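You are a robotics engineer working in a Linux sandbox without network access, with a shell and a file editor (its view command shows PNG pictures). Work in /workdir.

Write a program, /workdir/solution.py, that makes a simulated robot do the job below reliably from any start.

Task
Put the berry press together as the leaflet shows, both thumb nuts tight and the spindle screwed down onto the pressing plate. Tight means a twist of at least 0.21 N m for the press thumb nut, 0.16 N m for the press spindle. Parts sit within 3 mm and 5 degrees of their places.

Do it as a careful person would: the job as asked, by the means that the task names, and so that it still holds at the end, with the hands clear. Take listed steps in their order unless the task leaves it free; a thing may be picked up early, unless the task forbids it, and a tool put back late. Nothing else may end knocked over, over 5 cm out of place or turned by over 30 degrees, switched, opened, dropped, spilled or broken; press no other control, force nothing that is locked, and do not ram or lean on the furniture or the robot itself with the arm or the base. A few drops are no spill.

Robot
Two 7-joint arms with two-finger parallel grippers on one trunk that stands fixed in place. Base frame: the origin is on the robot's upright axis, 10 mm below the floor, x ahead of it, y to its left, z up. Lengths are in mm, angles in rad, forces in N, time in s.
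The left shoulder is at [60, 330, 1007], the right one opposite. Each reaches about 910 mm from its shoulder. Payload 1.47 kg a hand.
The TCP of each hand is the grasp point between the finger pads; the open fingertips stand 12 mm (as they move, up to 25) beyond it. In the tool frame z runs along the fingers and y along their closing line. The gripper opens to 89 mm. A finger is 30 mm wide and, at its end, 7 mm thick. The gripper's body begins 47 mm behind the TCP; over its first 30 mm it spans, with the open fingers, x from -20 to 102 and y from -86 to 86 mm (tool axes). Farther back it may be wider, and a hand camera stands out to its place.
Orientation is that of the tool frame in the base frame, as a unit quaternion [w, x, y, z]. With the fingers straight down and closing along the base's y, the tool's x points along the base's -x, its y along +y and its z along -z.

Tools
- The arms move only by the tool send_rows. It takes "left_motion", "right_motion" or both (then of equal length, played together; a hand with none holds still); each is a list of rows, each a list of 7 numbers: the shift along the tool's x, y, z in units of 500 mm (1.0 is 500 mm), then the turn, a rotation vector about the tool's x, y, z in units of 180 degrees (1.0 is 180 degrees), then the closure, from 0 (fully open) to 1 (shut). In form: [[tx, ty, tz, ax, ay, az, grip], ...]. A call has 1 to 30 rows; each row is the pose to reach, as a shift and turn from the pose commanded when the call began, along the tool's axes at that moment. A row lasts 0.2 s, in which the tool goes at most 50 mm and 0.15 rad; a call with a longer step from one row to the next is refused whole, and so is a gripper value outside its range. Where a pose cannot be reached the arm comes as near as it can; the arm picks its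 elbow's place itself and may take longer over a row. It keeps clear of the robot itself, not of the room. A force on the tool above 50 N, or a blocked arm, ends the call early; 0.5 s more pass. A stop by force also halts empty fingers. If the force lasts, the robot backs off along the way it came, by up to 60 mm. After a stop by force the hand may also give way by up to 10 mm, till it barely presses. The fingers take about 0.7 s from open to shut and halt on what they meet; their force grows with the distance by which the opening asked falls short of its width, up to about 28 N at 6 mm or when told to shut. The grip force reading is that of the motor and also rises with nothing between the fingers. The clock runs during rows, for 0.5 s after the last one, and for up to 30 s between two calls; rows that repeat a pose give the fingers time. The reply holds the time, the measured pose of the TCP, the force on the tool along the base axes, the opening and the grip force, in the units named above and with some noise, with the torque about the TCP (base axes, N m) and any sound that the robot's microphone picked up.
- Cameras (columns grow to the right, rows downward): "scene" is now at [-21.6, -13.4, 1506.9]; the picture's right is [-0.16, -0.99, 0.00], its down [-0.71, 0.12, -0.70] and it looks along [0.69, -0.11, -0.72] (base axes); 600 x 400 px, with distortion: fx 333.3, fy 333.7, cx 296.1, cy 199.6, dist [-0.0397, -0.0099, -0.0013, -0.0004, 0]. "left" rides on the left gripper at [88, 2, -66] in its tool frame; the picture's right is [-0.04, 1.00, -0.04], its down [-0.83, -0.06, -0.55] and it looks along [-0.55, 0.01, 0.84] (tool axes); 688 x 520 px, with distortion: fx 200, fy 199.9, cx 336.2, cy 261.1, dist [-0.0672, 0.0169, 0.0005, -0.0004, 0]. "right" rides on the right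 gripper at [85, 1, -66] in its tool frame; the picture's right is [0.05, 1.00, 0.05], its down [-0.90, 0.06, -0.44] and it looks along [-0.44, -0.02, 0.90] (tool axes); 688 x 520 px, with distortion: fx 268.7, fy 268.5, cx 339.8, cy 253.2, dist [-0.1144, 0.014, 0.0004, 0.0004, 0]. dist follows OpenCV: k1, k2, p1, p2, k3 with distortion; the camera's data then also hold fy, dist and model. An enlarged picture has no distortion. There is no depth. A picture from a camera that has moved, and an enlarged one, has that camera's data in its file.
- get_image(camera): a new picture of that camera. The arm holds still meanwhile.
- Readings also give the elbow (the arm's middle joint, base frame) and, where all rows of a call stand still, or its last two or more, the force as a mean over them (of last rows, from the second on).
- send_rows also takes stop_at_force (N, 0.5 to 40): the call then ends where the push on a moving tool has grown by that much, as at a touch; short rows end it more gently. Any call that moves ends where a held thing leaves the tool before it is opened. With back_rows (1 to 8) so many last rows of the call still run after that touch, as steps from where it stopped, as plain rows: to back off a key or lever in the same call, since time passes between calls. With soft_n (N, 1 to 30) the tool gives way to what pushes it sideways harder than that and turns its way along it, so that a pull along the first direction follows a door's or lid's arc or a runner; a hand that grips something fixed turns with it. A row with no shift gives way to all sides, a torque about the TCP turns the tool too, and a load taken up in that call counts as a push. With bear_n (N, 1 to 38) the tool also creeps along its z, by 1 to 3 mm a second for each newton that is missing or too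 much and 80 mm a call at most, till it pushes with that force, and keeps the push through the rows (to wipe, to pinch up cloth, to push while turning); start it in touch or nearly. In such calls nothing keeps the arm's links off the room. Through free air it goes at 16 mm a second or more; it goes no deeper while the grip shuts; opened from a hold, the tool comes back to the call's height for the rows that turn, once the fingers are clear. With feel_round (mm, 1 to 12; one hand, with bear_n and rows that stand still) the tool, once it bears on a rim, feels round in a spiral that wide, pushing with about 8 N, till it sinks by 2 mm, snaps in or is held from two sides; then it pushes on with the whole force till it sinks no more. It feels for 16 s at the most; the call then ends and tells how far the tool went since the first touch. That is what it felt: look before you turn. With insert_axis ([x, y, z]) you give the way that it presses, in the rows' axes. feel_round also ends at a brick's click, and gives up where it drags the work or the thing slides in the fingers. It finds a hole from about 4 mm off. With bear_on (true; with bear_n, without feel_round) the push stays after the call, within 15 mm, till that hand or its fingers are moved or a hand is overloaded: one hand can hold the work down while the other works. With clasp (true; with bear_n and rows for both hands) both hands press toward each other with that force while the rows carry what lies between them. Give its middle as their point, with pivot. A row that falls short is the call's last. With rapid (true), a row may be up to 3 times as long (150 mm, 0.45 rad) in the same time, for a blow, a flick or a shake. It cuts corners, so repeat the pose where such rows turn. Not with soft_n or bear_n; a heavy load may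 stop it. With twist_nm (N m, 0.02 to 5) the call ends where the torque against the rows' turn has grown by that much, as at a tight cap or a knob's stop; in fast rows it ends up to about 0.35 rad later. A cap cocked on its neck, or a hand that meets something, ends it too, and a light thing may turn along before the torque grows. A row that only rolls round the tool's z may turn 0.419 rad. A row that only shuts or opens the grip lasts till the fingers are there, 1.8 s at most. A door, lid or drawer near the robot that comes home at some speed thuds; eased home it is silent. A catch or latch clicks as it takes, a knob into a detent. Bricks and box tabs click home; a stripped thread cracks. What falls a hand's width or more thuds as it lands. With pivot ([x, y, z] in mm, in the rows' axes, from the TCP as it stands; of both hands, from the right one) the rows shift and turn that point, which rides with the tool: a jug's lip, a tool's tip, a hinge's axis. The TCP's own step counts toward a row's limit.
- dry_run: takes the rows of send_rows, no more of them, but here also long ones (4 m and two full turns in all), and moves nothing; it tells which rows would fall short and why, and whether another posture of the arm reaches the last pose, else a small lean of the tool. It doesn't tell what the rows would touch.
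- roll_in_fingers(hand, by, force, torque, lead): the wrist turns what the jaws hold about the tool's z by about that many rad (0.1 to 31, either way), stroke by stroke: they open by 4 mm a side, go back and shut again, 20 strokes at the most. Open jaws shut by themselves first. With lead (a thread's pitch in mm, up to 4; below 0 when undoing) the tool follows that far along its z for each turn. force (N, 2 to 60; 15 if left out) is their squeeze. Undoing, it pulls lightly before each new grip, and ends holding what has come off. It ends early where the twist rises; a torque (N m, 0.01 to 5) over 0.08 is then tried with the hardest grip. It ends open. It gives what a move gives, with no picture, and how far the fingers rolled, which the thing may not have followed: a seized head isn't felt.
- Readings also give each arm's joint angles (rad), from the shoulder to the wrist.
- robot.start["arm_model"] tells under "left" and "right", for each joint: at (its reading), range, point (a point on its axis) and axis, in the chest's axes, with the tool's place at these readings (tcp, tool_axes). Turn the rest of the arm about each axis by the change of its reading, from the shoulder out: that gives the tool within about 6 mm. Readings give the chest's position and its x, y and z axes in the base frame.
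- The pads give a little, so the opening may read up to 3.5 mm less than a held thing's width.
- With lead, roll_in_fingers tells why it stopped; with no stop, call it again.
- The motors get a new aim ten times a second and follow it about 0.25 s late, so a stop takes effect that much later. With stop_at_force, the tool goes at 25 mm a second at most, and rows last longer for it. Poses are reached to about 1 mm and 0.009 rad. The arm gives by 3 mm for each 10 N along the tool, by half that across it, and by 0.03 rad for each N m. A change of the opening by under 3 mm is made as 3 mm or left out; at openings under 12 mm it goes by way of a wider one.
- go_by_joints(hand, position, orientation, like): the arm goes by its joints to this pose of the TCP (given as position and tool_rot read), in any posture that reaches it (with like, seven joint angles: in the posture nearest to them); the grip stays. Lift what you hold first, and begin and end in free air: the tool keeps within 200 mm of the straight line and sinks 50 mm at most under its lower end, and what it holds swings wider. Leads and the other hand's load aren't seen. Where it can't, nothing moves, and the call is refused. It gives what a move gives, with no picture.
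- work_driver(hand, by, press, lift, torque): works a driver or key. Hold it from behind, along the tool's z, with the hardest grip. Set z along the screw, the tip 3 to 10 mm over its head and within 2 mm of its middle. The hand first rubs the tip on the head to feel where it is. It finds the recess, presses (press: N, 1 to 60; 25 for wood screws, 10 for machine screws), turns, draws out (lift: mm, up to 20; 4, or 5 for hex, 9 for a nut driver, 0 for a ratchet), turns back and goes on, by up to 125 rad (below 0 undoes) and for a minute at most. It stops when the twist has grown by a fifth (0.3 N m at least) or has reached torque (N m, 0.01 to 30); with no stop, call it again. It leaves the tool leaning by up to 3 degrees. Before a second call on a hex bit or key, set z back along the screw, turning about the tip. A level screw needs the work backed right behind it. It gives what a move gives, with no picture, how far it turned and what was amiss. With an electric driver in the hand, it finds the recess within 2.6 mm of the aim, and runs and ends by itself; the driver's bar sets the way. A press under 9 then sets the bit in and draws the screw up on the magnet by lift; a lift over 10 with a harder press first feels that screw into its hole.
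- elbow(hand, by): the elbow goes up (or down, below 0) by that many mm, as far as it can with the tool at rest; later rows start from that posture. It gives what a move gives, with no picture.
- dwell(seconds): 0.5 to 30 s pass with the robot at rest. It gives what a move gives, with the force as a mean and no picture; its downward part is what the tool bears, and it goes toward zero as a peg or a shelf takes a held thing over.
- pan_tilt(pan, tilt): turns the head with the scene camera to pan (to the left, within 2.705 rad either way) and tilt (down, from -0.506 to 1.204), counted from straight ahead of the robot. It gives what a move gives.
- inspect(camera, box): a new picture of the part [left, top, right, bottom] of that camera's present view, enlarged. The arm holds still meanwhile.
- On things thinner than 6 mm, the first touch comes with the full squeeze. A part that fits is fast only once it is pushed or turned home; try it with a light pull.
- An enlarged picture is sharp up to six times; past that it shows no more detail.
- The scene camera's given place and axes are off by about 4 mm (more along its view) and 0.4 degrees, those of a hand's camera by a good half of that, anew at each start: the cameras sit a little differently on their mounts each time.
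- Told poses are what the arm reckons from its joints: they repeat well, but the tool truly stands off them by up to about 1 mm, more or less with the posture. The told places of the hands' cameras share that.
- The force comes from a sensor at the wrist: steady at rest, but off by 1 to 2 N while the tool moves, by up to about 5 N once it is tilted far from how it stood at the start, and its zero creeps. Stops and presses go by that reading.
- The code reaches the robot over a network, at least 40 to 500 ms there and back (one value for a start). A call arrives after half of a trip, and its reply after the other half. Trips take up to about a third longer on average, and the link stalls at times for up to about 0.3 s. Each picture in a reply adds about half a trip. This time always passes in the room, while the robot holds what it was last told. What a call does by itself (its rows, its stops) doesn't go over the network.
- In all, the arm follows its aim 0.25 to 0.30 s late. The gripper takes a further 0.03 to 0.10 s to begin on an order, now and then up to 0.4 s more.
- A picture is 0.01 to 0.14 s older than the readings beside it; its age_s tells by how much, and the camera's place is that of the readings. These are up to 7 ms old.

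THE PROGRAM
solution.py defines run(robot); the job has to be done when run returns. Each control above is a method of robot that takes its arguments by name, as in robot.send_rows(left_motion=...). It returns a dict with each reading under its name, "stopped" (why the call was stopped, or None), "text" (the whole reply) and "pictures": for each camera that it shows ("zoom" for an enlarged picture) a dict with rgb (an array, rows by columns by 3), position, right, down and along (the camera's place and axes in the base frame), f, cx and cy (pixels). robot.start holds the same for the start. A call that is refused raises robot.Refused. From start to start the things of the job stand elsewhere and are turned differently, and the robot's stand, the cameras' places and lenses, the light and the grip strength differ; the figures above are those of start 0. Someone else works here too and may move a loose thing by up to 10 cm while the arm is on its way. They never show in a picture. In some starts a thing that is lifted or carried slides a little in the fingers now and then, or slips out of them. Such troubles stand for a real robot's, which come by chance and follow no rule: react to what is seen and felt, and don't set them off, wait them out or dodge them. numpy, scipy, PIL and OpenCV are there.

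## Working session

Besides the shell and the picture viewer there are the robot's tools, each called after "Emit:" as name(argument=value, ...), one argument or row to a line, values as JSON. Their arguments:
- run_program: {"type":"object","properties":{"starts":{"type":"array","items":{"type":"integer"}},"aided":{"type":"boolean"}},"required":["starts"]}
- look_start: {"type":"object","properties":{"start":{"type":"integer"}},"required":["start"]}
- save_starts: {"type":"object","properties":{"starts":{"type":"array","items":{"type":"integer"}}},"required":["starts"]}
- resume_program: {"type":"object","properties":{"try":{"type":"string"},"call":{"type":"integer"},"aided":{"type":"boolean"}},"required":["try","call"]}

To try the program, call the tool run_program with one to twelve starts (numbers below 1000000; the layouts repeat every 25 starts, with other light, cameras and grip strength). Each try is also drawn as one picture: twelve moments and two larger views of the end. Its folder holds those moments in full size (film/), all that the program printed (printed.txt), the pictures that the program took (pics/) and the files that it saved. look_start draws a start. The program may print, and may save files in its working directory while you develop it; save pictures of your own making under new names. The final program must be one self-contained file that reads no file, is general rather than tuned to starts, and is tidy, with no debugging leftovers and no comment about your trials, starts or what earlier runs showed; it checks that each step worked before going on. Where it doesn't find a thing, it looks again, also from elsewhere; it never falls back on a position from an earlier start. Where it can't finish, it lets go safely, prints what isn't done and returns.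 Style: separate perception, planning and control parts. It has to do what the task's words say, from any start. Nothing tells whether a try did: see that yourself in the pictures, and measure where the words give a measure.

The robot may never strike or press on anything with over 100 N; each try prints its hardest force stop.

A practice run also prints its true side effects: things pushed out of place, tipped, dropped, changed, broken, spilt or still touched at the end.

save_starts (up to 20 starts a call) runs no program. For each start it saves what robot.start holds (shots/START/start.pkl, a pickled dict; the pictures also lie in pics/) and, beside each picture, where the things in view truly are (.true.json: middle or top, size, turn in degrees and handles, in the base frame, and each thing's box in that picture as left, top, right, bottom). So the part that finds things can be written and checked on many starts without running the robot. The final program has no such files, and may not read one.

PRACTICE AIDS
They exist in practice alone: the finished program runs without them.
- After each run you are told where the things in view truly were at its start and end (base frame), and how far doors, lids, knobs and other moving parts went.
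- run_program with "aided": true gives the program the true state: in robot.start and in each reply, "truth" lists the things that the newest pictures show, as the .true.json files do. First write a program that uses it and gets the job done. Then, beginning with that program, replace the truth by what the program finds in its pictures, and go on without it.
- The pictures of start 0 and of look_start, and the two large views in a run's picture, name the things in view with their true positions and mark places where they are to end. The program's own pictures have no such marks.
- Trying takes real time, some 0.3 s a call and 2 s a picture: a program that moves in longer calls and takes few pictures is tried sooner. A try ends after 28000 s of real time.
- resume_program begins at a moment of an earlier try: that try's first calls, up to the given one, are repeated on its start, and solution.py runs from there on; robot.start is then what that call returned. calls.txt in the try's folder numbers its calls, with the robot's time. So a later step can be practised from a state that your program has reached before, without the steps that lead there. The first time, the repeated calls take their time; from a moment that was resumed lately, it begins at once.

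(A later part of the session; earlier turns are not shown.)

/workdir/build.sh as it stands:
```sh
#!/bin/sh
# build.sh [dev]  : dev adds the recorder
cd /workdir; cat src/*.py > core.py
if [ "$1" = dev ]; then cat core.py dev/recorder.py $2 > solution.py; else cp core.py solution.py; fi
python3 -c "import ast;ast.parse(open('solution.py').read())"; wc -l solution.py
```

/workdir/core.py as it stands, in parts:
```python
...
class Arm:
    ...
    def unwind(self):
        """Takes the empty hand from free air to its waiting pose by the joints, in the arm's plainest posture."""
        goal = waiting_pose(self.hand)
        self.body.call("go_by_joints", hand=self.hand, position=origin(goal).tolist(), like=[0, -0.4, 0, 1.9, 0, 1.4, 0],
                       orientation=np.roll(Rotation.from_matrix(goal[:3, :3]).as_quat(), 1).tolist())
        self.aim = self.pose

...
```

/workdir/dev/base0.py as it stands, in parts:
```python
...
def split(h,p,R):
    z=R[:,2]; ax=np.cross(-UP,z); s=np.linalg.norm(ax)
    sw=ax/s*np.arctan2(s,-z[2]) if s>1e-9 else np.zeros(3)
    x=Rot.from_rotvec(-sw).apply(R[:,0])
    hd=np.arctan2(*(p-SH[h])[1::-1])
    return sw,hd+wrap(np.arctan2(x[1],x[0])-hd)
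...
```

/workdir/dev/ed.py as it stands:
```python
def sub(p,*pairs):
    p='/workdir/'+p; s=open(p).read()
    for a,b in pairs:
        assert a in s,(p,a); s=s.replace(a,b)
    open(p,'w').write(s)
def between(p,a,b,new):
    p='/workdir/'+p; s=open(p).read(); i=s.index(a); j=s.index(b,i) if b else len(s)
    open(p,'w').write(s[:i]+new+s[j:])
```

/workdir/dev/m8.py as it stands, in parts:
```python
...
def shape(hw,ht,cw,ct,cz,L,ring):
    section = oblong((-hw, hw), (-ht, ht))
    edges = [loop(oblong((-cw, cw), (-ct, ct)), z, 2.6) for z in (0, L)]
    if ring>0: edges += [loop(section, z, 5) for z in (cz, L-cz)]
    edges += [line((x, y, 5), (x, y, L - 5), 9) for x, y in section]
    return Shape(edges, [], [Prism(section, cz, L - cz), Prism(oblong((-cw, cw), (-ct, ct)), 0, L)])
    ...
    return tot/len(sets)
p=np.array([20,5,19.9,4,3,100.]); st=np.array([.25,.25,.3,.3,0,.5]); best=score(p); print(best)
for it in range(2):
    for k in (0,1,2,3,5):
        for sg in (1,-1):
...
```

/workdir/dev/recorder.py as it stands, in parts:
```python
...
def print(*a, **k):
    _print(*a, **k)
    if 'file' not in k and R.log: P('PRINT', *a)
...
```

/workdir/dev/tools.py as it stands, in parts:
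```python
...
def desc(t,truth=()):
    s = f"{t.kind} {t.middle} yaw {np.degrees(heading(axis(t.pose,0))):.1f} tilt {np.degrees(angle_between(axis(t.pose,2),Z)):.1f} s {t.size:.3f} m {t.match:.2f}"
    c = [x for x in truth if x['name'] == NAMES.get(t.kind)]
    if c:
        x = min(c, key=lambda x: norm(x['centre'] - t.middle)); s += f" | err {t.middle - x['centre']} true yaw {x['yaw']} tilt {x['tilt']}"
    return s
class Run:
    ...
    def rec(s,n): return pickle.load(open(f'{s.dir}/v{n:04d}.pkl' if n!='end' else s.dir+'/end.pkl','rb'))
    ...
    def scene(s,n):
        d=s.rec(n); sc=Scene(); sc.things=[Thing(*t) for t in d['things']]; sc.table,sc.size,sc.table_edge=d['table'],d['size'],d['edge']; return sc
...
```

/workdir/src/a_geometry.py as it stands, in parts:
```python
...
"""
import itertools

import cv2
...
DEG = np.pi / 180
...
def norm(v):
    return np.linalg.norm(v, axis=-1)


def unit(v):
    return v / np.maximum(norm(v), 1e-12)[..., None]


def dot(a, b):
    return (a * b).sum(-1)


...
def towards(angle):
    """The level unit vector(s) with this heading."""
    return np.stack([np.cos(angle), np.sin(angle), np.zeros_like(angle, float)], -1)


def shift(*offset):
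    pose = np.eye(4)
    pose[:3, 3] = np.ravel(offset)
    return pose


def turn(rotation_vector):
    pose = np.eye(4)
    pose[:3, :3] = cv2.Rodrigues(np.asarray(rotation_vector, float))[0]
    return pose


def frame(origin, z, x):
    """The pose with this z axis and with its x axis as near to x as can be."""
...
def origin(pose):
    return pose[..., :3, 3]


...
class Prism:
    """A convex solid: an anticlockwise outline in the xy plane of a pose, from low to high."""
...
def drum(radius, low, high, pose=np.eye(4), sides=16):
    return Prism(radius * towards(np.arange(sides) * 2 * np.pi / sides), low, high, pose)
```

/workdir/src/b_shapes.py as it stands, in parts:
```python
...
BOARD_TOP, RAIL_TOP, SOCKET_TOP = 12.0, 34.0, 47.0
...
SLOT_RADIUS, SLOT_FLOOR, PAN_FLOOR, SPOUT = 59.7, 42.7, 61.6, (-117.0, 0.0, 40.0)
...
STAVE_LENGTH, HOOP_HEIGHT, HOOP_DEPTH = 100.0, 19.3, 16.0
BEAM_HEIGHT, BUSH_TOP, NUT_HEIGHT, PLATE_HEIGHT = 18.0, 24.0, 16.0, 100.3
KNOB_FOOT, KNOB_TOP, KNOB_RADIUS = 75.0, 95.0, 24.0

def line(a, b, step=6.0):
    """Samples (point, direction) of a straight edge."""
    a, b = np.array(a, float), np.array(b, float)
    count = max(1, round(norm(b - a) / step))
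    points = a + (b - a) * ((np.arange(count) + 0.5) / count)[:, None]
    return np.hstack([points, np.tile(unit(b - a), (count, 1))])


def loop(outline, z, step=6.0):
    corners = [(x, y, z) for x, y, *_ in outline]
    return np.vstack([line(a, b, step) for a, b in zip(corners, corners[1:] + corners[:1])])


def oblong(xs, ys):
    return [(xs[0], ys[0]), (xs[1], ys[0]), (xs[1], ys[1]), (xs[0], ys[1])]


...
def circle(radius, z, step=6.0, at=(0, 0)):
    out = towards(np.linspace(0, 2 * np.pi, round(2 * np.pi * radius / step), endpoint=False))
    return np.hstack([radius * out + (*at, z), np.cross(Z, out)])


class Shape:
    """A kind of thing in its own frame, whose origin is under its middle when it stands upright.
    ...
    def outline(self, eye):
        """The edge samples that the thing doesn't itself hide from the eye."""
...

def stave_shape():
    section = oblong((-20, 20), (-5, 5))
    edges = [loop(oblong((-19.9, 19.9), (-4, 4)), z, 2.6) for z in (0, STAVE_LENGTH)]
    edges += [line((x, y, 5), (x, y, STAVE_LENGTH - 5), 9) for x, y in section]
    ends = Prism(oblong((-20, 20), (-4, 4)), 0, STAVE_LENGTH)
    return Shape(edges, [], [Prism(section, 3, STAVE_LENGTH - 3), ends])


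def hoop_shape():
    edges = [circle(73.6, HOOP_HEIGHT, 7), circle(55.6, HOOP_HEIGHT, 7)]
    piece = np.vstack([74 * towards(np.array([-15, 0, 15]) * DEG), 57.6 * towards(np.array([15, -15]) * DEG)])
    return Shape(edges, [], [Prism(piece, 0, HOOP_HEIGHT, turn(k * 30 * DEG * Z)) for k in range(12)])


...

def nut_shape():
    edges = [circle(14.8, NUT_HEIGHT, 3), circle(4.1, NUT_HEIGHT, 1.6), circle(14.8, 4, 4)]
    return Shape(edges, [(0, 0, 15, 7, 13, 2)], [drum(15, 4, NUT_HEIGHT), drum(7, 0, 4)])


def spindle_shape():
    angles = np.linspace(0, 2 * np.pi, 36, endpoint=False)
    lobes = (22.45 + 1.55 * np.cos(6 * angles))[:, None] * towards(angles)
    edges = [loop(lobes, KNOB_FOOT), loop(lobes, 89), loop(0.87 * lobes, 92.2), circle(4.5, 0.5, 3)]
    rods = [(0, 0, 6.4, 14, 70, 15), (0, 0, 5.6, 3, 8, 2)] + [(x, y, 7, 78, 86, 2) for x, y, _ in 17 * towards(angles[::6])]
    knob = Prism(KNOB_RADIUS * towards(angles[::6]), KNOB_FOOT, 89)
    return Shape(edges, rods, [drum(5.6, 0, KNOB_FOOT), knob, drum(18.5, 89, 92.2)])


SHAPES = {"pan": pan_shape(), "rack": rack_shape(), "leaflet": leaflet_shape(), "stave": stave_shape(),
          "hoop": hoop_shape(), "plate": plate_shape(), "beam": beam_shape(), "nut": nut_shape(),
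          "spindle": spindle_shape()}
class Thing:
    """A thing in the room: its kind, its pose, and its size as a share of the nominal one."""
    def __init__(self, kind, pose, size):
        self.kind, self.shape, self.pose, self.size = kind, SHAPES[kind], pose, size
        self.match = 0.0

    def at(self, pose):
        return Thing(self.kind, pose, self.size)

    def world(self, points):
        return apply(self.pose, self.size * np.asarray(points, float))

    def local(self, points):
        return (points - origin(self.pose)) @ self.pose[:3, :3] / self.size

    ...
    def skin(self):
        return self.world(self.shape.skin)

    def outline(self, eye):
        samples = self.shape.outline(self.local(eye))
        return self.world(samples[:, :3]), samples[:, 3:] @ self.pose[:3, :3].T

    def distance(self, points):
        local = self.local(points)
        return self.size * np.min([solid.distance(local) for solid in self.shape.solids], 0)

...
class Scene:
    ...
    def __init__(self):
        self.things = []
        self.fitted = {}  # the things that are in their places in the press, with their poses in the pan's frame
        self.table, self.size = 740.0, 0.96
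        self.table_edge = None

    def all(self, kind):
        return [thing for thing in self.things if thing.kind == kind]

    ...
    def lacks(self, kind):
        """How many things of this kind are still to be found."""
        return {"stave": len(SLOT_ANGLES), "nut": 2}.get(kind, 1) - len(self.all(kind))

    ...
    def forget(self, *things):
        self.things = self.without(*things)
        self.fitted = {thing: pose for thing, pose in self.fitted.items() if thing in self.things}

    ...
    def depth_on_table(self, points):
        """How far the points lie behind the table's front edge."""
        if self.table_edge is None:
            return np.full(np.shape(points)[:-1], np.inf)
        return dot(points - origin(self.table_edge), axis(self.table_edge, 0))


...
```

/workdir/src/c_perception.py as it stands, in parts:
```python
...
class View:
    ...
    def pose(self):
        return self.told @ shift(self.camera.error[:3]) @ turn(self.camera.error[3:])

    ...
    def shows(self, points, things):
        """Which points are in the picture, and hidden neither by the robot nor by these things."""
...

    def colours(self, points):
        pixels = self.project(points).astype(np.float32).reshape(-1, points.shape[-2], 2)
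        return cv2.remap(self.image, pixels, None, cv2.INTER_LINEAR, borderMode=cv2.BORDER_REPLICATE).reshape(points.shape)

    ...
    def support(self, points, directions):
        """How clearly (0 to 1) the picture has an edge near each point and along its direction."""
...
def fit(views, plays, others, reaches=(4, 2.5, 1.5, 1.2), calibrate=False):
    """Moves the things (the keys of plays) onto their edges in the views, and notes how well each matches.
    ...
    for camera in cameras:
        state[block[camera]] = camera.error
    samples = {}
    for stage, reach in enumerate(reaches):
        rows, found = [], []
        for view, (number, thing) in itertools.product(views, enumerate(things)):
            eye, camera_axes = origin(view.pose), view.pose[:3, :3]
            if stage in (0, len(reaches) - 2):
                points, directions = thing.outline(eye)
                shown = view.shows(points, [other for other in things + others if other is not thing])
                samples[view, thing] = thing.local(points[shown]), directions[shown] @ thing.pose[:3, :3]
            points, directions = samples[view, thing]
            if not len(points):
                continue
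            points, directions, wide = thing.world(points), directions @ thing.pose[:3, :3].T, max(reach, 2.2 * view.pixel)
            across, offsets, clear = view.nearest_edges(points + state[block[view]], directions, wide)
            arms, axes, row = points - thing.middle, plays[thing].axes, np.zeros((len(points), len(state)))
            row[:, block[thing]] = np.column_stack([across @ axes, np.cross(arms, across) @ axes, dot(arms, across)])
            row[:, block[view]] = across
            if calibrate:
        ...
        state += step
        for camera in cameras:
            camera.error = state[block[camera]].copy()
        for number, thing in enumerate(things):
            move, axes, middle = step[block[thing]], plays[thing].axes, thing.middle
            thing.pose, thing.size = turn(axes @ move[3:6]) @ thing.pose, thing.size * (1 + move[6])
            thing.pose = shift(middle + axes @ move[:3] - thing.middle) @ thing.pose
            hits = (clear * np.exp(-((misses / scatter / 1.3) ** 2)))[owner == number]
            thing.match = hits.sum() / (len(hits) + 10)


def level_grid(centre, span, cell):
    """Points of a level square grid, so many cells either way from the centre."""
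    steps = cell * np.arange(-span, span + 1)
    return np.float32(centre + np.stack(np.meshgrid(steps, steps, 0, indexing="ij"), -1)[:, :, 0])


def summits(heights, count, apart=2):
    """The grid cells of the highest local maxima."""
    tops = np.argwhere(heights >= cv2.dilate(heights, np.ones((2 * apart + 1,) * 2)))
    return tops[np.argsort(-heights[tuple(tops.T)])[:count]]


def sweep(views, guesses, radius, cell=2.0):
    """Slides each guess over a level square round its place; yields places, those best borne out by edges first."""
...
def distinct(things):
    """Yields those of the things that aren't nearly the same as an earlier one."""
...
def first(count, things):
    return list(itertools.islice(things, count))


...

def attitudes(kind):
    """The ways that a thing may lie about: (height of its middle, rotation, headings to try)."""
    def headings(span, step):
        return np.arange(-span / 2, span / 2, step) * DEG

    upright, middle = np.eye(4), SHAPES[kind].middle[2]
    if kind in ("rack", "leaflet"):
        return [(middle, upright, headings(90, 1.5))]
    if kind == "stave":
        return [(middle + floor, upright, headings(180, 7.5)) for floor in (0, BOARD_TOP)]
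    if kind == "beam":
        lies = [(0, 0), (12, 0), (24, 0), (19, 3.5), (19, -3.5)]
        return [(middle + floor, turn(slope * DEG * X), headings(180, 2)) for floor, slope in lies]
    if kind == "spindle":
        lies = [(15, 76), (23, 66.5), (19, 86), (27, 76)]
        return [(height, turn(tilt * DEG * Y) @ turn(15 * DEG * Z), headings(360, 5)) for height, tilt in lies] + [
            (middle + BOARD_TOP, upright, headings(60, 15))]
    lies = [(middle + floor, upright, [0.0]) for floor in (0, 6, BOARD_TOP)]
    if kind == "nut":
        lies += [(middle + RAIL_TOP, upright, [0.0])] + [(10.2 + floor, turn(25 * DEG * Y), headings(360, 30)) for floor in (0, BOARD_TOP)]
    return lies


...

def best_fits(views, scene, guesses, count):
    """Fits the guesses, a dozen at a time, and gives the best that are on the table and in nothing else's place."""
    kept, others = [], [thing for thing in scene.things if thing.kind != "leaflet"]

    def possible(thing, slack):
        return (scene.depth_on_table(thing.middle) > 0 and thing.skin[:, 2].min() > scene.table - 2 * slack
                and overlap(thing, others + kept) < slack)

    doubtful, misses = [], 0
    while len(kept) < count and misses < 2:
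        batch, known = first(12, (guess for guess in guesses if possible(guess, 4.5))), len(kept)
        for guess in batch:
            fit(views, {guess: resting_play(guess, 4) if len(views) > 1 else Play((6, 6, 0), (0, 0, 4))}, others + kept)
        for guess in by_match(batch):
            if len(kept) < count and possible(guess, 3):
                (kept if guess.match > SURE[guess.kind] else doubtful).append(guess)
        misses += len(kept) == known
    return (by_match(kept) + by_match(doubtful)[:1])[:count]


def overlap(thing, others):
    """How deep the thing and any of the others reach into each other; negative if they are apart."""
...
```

View /workdir/v/a.png

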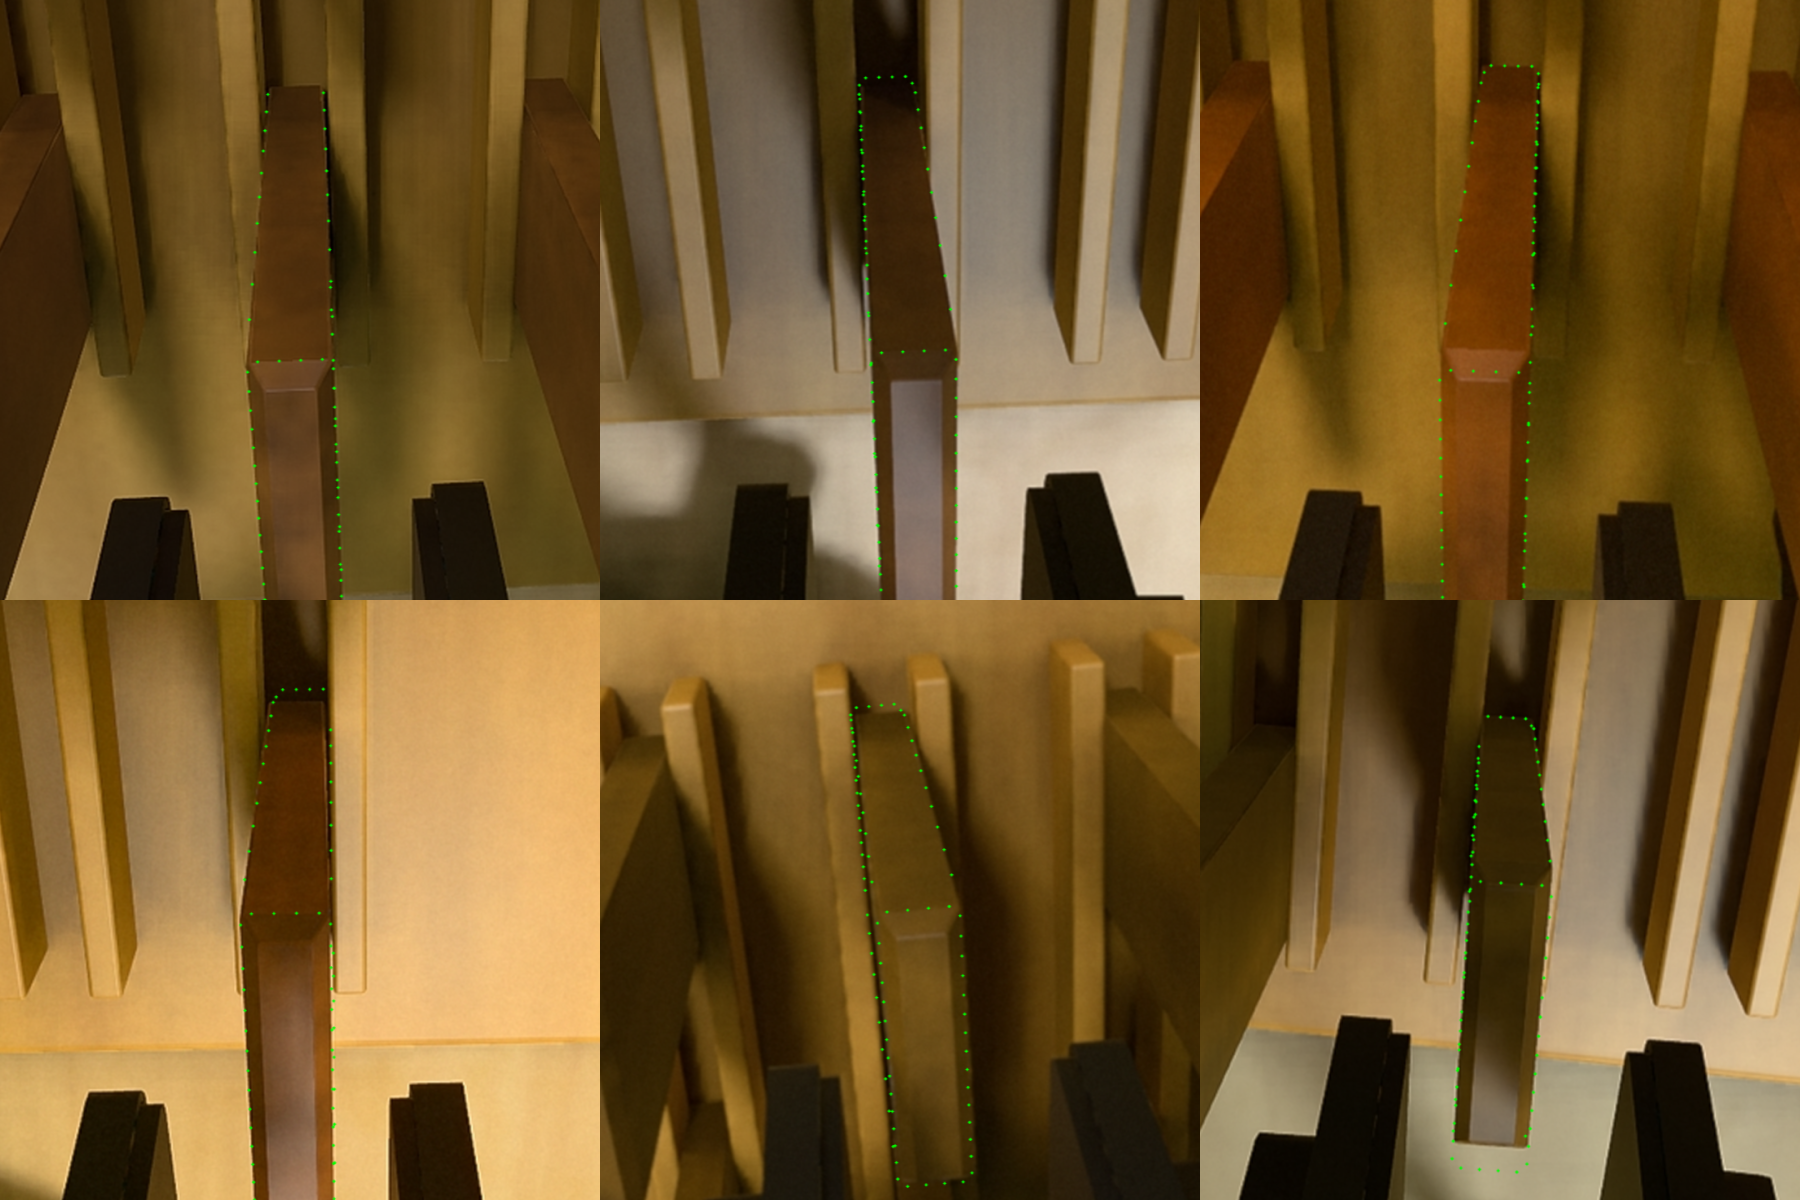

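```bash
cd /workdir/dev; sed -i 's/ring=0/ring=1/; s/p=np.array(\[20,5,19.9,4,3,100.\]); st=np.array(\[.25,.25,.3,.3,0,.5\])/p=np.array([20,5,18,3,2,100.]); st=np.array([.25,.25,.3,.3,.4,.5])/; s/for k in (0,1,2,3,5)/for k in (2,3,4)/; s/loop(section, z, 5)/loop(section, z, 3)/; s/z, 2.6) for z in (0, L)/z, 4) for z in (0, L)/' m8.py; python3 m8.py
```

```text
0.7078997463503803
[20.0, 5.0, 18.0, 3.0, 2.8, 100.0] 0.7273296467946222
[20.0, 5.0, 18.0, 3.0, 2.8, 100.0] 0.7273296467946222
```

```bash
cd /workdir
python3 - <<'EOF'
exec(open('/workdir/dev/ed.py').read())
between('src/b_shapes.py','def stave_shape','def hoop_shape','''def stave_shape():
    section, end = oblong((-20, 20), (-5, 5)), oblong((-18, 18), (-3, 3))
    edges = [loop(end, z, 4) for z in (0, STAVE_LENGTH)] + [loop(section, z, 3) for z in (2.8, STAVE_LENGTH - 2.8)]
    edges += [line((x, y, 5), (x, y, STAVE_LENGTH - 5), 8) for x, y in section]
    return Shape(edges, [], [Prism(section, 2.8, STAVE_LENGTH - 2.8), Prism(end, 0, STAVE_LENGTH)])


''')
between('src/b_shapes.py','def nut_shape','SHAPES =','''def nut_shape():
    edges = [circle(14.8, NUT_HEIGHT, 3), circle(4.1, NUT_HEIGHT, 1.6), circle(14.8, 4, 4), circle(7, 0, 2), circle(4.1, 0, 2)]
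    return Shape(edges, [(0, 0, 15, 7, 13, 2)], [drum(15, 4, NUT_HEIGHT), drum(7, 0, 4)])


def spindle_shape():
    angles = np.linspace(0, 2 * np.pi, 36, endpoint=False)
    lobes = (23.45 + 1.7 * np.cos(6 * angles))[:, None] * towards(angles)
    rings = [(0.9, KNOB_FOOT), (1, KNOB_FOOT + 2.5), (1, KNOB_TOP - 3), (0.855, KNOB_TOP)]
    edges = [loop(share * lobes, z) for share, z in rings] + [circle(4.5, 0.5, 2)]
    rods = [(0, 0, 6.65, 14, 70, 24), (0, 0, 5.6, 3, 8, 4)] + [(x, y, 7, 80, 89, 2) for x, y, _ in 18.1 * towards(angles[::6])]
    knob = [Prism(lobes[::6], KNOB_FOOT + 2.5, KNOB_TOP - 3), Prism(0.86 * lobes[::6], KNOB_FOOT, KNOB_TOP)]
    return Shape(edges, rods, [drum(5.6, 0, KNOB_FOOT)] + knob)


''')
sub('src/b_shapes.py',("KNOB_FOOT, KNOB_TOP, KNOB_RADIUS = 75.0, 95.0, 24.0","KNOB_FOOT, KNOB_TOP = 75.0, 95.0"),
("        self.match = 0.0\n","        self.match, self.seen = 0.0, 0  # the share of its edge samples that were last found, and how many were in view\n"),
("        self.table_edge = None\n","""        self.table_edge = None
        self.ghosts = []  # things that were seen, but that the fingers didn't find
        self.setbacks = collections.Counter()  # how often a (kind, hand, tilt of the grasp) has gone wrong
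"""))
sub('src/a_geometry.py',("import itertools\n","import collections\nimport copy\nimport itertools\n"))

sub('src/c_perception.py',
("            thing.match = hits.sum() / (len(hits) + 10)\n","""            thing.match, thing.seen = hits.sum() / (len(hits) + 10), len(hits)


def probe(views, poses, samples):
    \"\"\"For many poses at once: how well the views bear out edge samples, given for each view in the poses' frame.\"\"\"
    turned, total = np.float32(poses[:, :3, :3].transpose(0, 2, 1)), 0
    for view, (points, directions) in zip(views, samples):
        total = total + view.support(np.float32(points) @ turned + origin(poses)[:, None], np.float32(directions) @ turned).sum(1)
    return total


def refit(views, thing, plays, others, poses=()):
    \"\"\"Like fit; but where one of these other poses of the thing proves clearly better, that one is taken.\"\"\"
    starts = [thing]
    if len(poses):
        samples = [view.visible_edges(thing, others + [other for other in plays if other is not thing]) for view in views]
        borne = probe(views, poses, [(thing.size * points, directions) for points, directions in samples])
        starts += first(4, distinct(thing.at(poses[k]) for k in np.argsort(-borne)))
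    trials = []
    for start in starts:
        copies = {other: other.at(start.pose if other is thing else other.pose) for other in plays}
        fit(views, {copies[other]: play for other, play in plays.items()}, others, (5, 3.5, 2.5, 1.5, 1, 0.8))
        trials.append((copies[thing].match + 0.03 * (start is thing), copies))
    for other, best in max(trials, key=lambda trial: trial[0])[1].items():
        other.pose, other.match, other.seen = best.pose, best.match, best.seen
"""),
("""                points, directions = thing.outline(eye)
                shown = view.shows(points, [other for other in things + others if other is not thing])
                samples[view, thing] = thing.local(points[shown]), directions[shown] @ thing.pose[:3, :3]
""","""                samples[view, thing] = view.visible_edges(thing, [other for other in things + others if other is not thing])
"""),
("""    def colours(self, points):""","""    def visible_edges(self, thing, others):
        \"\"\"The thing's edge samples that this view should show, in the thing's own frame.\"\"\"
        points, directions = thing.outline(origin(self.pose))
        shown = self.shows(points, others)
        return thing.local(points[shown]), directions[shown] @ thing.pose[:3, :3]

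    def straight_edges(self):
        \"\"\"The lines of sight to both ends of each longer straight edge in the picture.\"\"\"
        layers = [np.clip(layer - np.median(layer) + 150, 0, 255).astype(np.uint8) for layer in cv2.split(self.image * np.float32((0.8, 2, 2)))]
        found = [cv2.createLineSegmentDetector(0, 0.6).detect(layer)[0] for layer in layers]
        ends = np.vstack([np.empty((0, 1, 4))] + [lines for lines in found if lines is not None]).reshape(-1, 2, 2)
        ends = ends[np.argsort(-norm(ends[:, 0] - ends[:, 1]))[:400]]
        return np.dstack([(ends - self.centre) / self.focal, np.ones((len(ends), 2))]) @ self.pose[:3, :3].T

    def colours(self, points):"""))

between('src/c_perception.py','def attitudes','def best_fits','''def attitudes(kind, fallen):
    """The ways that a thing may lie about, or may have come to lie in a fall: (height of its underside, rotation)."""
    def ways(floors, rotation, span, step):
        return [(floor, turn(angle * DEG * Z) @ rotation) for floor in floors for angle in np.arange(-span / 2, span / 2, step)]

    def tilted(floors, tilts, step):
        return [way for tilt in tilts for way in ways(floors, turn(tilt * DEG * Y), 360, step / max(np.sin(tilt * DEG), 0.001))]

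    upright, low, high = np.eye(4), (0, 6, BOARD_TOP), (22, RAIL_TOP, 45, PAN_FLOOR - 2)
    if kind in ("rack", "leaflet"):
        return ways([0], upright, 90, 1.5)
    if kind == "stave":
        return ways((0, BOARD_TOP) + fallen * (SLOT_FLOOR,), upright, 180, 7.5)
    if kind == "beam":
        lies = [((0, BOARD_TOP, 24), 0), ([BOARD_TOP], 3.5)] + fallen * [(low, slope) for slope in (3, 7, 11, 15)]
        return [way for floors, slope in lies for way in ways(floors, turn(slope * DEG * X), 360 if slope else 180, 2)]
    if kind == "spindle":
        standing = ways([BOARD_TOP], upright, 60, 15) + ways((0, BOARD_TOP), turn(np.pi * Y), 60, 15)
        return standing + tilted([0], (66.5, 76, 86), 5) + tilted([BOARD_TOP], [76], 5) + fallen * tilted(low + high, (55, 70, 85, 100), 6)
    if kind == "nut":
        return tilted(low + (RAIL_TOP,), (0, 180), 1) + tilted((0, BOARD_TOP), [25], 12) + fallen * tilted(low + high, (0, 25, 55, 90, 125, 155, 180), 15)
    return tilted(low, [0], 1) + fallen * tilted(low + high, (0, 6, 12, 19, 27) if kind == "hoop" else (0, 7, 15, 104, 112, 120), 6)


def dark_spots(views, scene, centre, radius):
    """Where all views show something as dark and as large as the spindle's knob, lying or standing."""
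    spots = []
    for height in (28, 58, 92):
        grid = level_grid((*centre[:2], scene.table + height), round(radius / 4), 4)
        shown = np.array([view.shows(grid.reshape(-1, 3), scene.things).reshape(grid.shape[:2]) for view in views])
        light = np.array([abs(view.colours(grid)) @ (1, 1, 0.4) / np.median(view.image[::4, ::4, 0]) for view in views])
        seen = (shown.sum(0) >= min(2, len(views))) & (scene.depth_on_table(grid) > 0)
        dark = cv2.GaussianBlur(seen * np.maximum(1 - (light * shown).max(0), 0), (0, 0), 2.5)
        spots += [(dark[i, j], grid[i, j]) for i, j in summits(dark, 2, 8)]
    return [spot for darkness, spot in sorted(spots, key=lambda spot: -spot[0])[:4] if darkness > 0.1]


def loose_edges(views, scene):
    """Straight edges in space that all views show, and that belong neither to the table nor to a known thing."""
    edges = [np.empty((0, 2, 3))]
    for (a, rays_a), (b, rays_b) in itertools.permutations([(origin(view.pose), view.straight_edges()) for view in views], 2):
        planes_a, planes_b = [unit(np.cross(rays[:, 0], rays[:, 1])) for rays in (rays_a, rays_b)]
        ends = a + rays_a[:, None] * (planes_b @ (b - a) / (rays_a @ planes_b.T + 1e-9)).transpose(0, 2, 1)[..., None]
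        sight, length, height = unit(ends.mean(2) - b), norm(ends[:, :, 0] - ends[:, :, 1]), ends[..., 2].mean(2) - scene.table
        within = dot(unit(rays_b[:, 0]) - sight, unit(rays_b[:, 1]) - sight) < 0
        edges.append(ends[within & (abs(planes_a @ planes_b.T) < 0.98) & (abs(length - 62) < 42) & (abs(height - 85) < 80)])
    edges = np.vstack(edges)
    points, directions = np.linspace(edges[:, 0], edges[:, 1], 8, axis=1), unit(edges[:, 1] - edges[:, 0])[:, None]
    borne = np.mean([view.support(points, directions).mean(1) for view in views], 0)
    apart = np.min([thing.distance(points[:, 1::3]) for thing in scene.things], 0).mean(1)
    return edges[np.argsort(-(borne * (apart > 2.5)) ** 4 * norm(edges[:, 1] - edges[:, 0]))[:80]]


def fallen_staves(views, scene):
    """Yields staves, lying or leaning anyhow, that have one of the loose edges as a long edge; the likeliest first."""
    section, length, guesses = scene.size * np.array(oblong((-20, 20), (-5, 5))), scene.size * STAVE_LENGTH, []
    wires = np.vstack([loop(section, z, 10) for z in (2, length - 2)] + [line((x, y, 0), (x, y, length), 14) for x, y in section])
    rolls = np.array([turn(roll * DEG * Z) @ shift(x, y, -length / 2) for roll in range(0, 360, 6) for x, y in section[:2]])
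    for a, b in loose_edges(views, scene):
        slack = max(length - norm(b - a), 0) / 2
        poses = np.vstack([frame((a + b) / 2, b - a, X + Y) @ shift(slide * Z) @ rolls for slide in np.arange(-slack, slack + 1, 3)])
        borne = probe(views, poses, [(wires[:, :3], wires[:, 3:])] * len(views))
        guesses += [(borne[k], Thing("stave", poses[k], scene.size)) for k in np.argsort(-borne)[:3]]
    return distinct(guess for _, guess in sorted(guesses, key=lambda guess: -guess[0]))


def search(views, scene, kind, centre, radius, count=1, fallen=False):
    """Up to so many things of this kind that the views show round the centre, the best matches first."""
    def candidates(spot, anchor, reach):
        guesses = []
        for floor, rotation in attitudes(kind, fallen):
            guess = Thing(kind, rotation, 1.0 if kind == "leaflet" else scene.size)
            offset = (*(spot - guess.world(anchor))[:2], scene.table + guess.size * floor - guess.skin[:, 2].min())
            guesses.append(guess.at(shift(offset) @ guess.pose))
        return sweep(views, guesses, reach, max(2.0, 2 * min(view.pixel for view in views)))

    if kind == "spindle":
        found = (guess for spot in dark_spots(views, scene, centre, radius + 30) for guess in first(4, candidates(spot, 85 * Z, 16)))
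        return best_fits(views, scene, (guess.at(guess.pose @ turn(roll * DEG * Z)) for guess in found for roll in (0, 20, 40)), 1)
    guesses = candidates(centre, SHAPES[kind].middle, radius)
    if kind == "stave" and fallen:
        guesses = filter(None, itertools.chain.from_iterable(itertools.zip_longest(fallen_staves(views, scene), guesses)))
    return best_fits(views, scene, guesses, count)


''')
sub('src/c_perception.py',("""                and overlap(thing, others + kept) < slack)""","""                and overlap(thing, others + kept) < slack and all(norm(thing.middle - ghost.middle) > 5 for ghost in scene.ghosts))"""))
EOF
./build.sh dev; cd dev; cat > p7.py <<'EOF'
from tools import *
for d in sorted(glob.glob('../runs/019_*'))+sorted(glob.glob('../runs/020_*')):
    r=Run(d[8:]); ns=[n for n in r.ns if r.rec(n)['where'].endswith('survey>find>look_round')][-3:]
    sc=r.scene(ns[0]); sc.forget(*sc.all('nut'),*sc.all('spindle')); v=[r.view(n) for n in ns]; print(d)
    for k in('spindle','nut'):
        t0=time.time(); f=search(v,sc,k,v[0].point,160,sc.lacks(k)); sc.things+=f
        for t in f: print('   ',desc(t,v[1].truth),round(time.time()-t0,1))
EOF
python3 p7.py
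```

```text
1682 solution.py
../runs/019_start0
    spindle [656.1 308.6 771.4] yaw -23.2 tilt 66.2 s 0.993 m 0.68 | err [ 0.1 -0.4 -0.6] true yaw 106.0 tilt 66 4.4
    nut [590.6 274.4 768.6] yaw 180.0 tilt 1.3 s 0.993 m 0.77 | err [-0.4 -0.6 -1.4] true yaw -139.0 tilt 0 2.2
    nut [597.5 334.5 756.6] yaw -180.0 tilt 0.4 s 0.993 m 0.76 | err [ 0.5 -0.5 -1.4] true yaw -88.0 tilt 0 2.2
../runs/019_start10
    spindle [690.8 427.5 751.8] yaw 23.1 tilt 75.9 s 0.921 m 0.53 | err [ 1.8  0.5 -4.2] true yaw -90.0 tilt 76 2.4
    nut [521.6 304.9 748.3] yaw -180.0 tilt 26.2 s 0.921 m 0.70 | err [ 1.6 -0.1 -1.7] true yaw -80.0 tilt 25 2.4
    nut [538.7 383.1 745.8] yaw -180.0 tilt 1.6 s 0.921 m 0.67 | err [ 1.7 -0.9 -2.2] true yaw -77.0 tilt 0 2.4
../runs/019_start11
    spindle [643.3 230.5 753.4] yaw -94.2 tilt 75.6 s 0.956 m 0.62 | err [ 1.3  0.5 -2.6] true yaw -83.0 tilt 76 2.4
    nut [571.2 178.7 745.6] yaw -180.0 tilt 0.6 s 0.956 m 0.69 | err [ 0.2 -0.3 -2.4] true yaw -149.0 tilt 0 2.1
    nut [659.8  86.7 757.8] yaw -180.0 tilt 2.0 s 0.956 m 0.68 | err [ 1.8 -1.3 -1.2] true yaw -177.0 tilt 0 2.1
../runs/019_start3
    spindle [535.6 162.7 753.5] yaw 20.9 tilt 66.8 s 0.982 m 0.68 | err [ 0.6 -0.3 -0.5] true yaw 149.0 tilt 67 4.1
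    nut [641.4 242.7 738.3] yaw 180.0 tilt 0.2 s 0.982 m 0.74 | err [-0.6 -0.3 -0.7] true yaw 105.0 tilt 0 2.3
    nut [577.  250.2 738.2] yaw 180.0 tilt 0.9 s 0.982 m 0.73 | err [ 0.  -0.8 -0.8] true yaw 173.0 tilt 0 2.3
../runs/019_start5
    spindle [827.8 181.4 757. ] yaw -107.7 tilt 75.9 s 0.945 m 0.75 | err [-1.2 -0.6  1. ] true yaw 15.0 tilt 76 2.4
    nut [703.1 206.  749. ] yaw -180.0 tilt 0.4 s 0.945 m 0.83 | err [-0.9 -1.   1. ] true yaw 149.0 tilt 0 2.4
    nut [619.2 231.3 748.8] yaw 180.0 tilt 0.4 s 0.945 m 0.82 | err [ 0.2 -0.7  0.8] true yaw -48.0 tilt 0 2.4
../runs/020_start1
    spindle [766.9 298.8 753.1] yaw 71.0 tilt 85.5 s 0.931 m 0.67 | err [ 0.9 -1.2 -0.9] true yaw 168.0 tilt 86 5.1
    nut [625.4 264.5 751.7] yaw 180.0 tilt 2.2 s 0.931 m 0.73 | err [-0.6 -0.5 -0.3] true yaw -170.0 tilt 0 2.1
    nut [632.2 364.8 740.4] yaw 180.0 tilt 1.2 s 0.931 m 0.69 | err [ 0.2 -0.2 -0.6] true yaw -107.0 tilt 0 2.1
../runs/020_start10
    spindle [690.  427.3 753.7] yaw 24.4 tilt 76.6 s 0.918 m 0.55 | err [ 1.   0.3 -2.3] true yaw -90.0 tilt 76 2.4
    nut [538.4 383.9 747. ] yaw -180.0 tilt 0.8 s 0.918 m 0.73 | err [ 1.4 -0.1 -1. ] true yaw -77.0 tilt 0 2.2
    nut [521.1 305.9 749.5] yaw -180.0 tilt 25.8 s 0.918 m 0.73 | err [ 1.1  0.9 -0.5] true yaw -80.0 tilt 25 2.2
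../runs/020_start3
    spindle [535.5 162.7 753.9] yaw 20.5 tilt 66.7 s 0.982 m 0.67 | err [ 0.5 -0.3 -0.1] true yaw 149.0 tilt 67 4.4
    nut [577.  250.  738.5] yaw 180.0 tilt 1.0 s 0.982 m 0.73 | err [-0.  -1.  -0.5] true yaw 173.0 tilt 0 2.3
    nut [641.3 242.5 738.6] yaw -180.0 tilt 0.7 s 0.982 m 0.71 | err [-0.7 -0.5 -0.4] true yaw 105.0 tilt 0 2.3
../runs/020_start5
    spindle [827.8 181.4 756.7] yaw -107.6 tilt 75.9 s 0.946 m 0.78 | err [-1.2 -0.6  0.7] true yaw 15.0 tilt 76 2.6
    nut [703.1 206.  748.7] yaw -180.0 tilt 0.4 s 0.946 m 0.84 | err [-0.9 -1.   0.7] true yaw 149.0 tilt 0 2.2
    nut [619.2 231.1 748.5] yaw 180.0 tilt 0.4 s 0.946 m 0.84 | err [ 0.2 -0.9  0.5] true yaw -48.0 tilt 0 2.2
```

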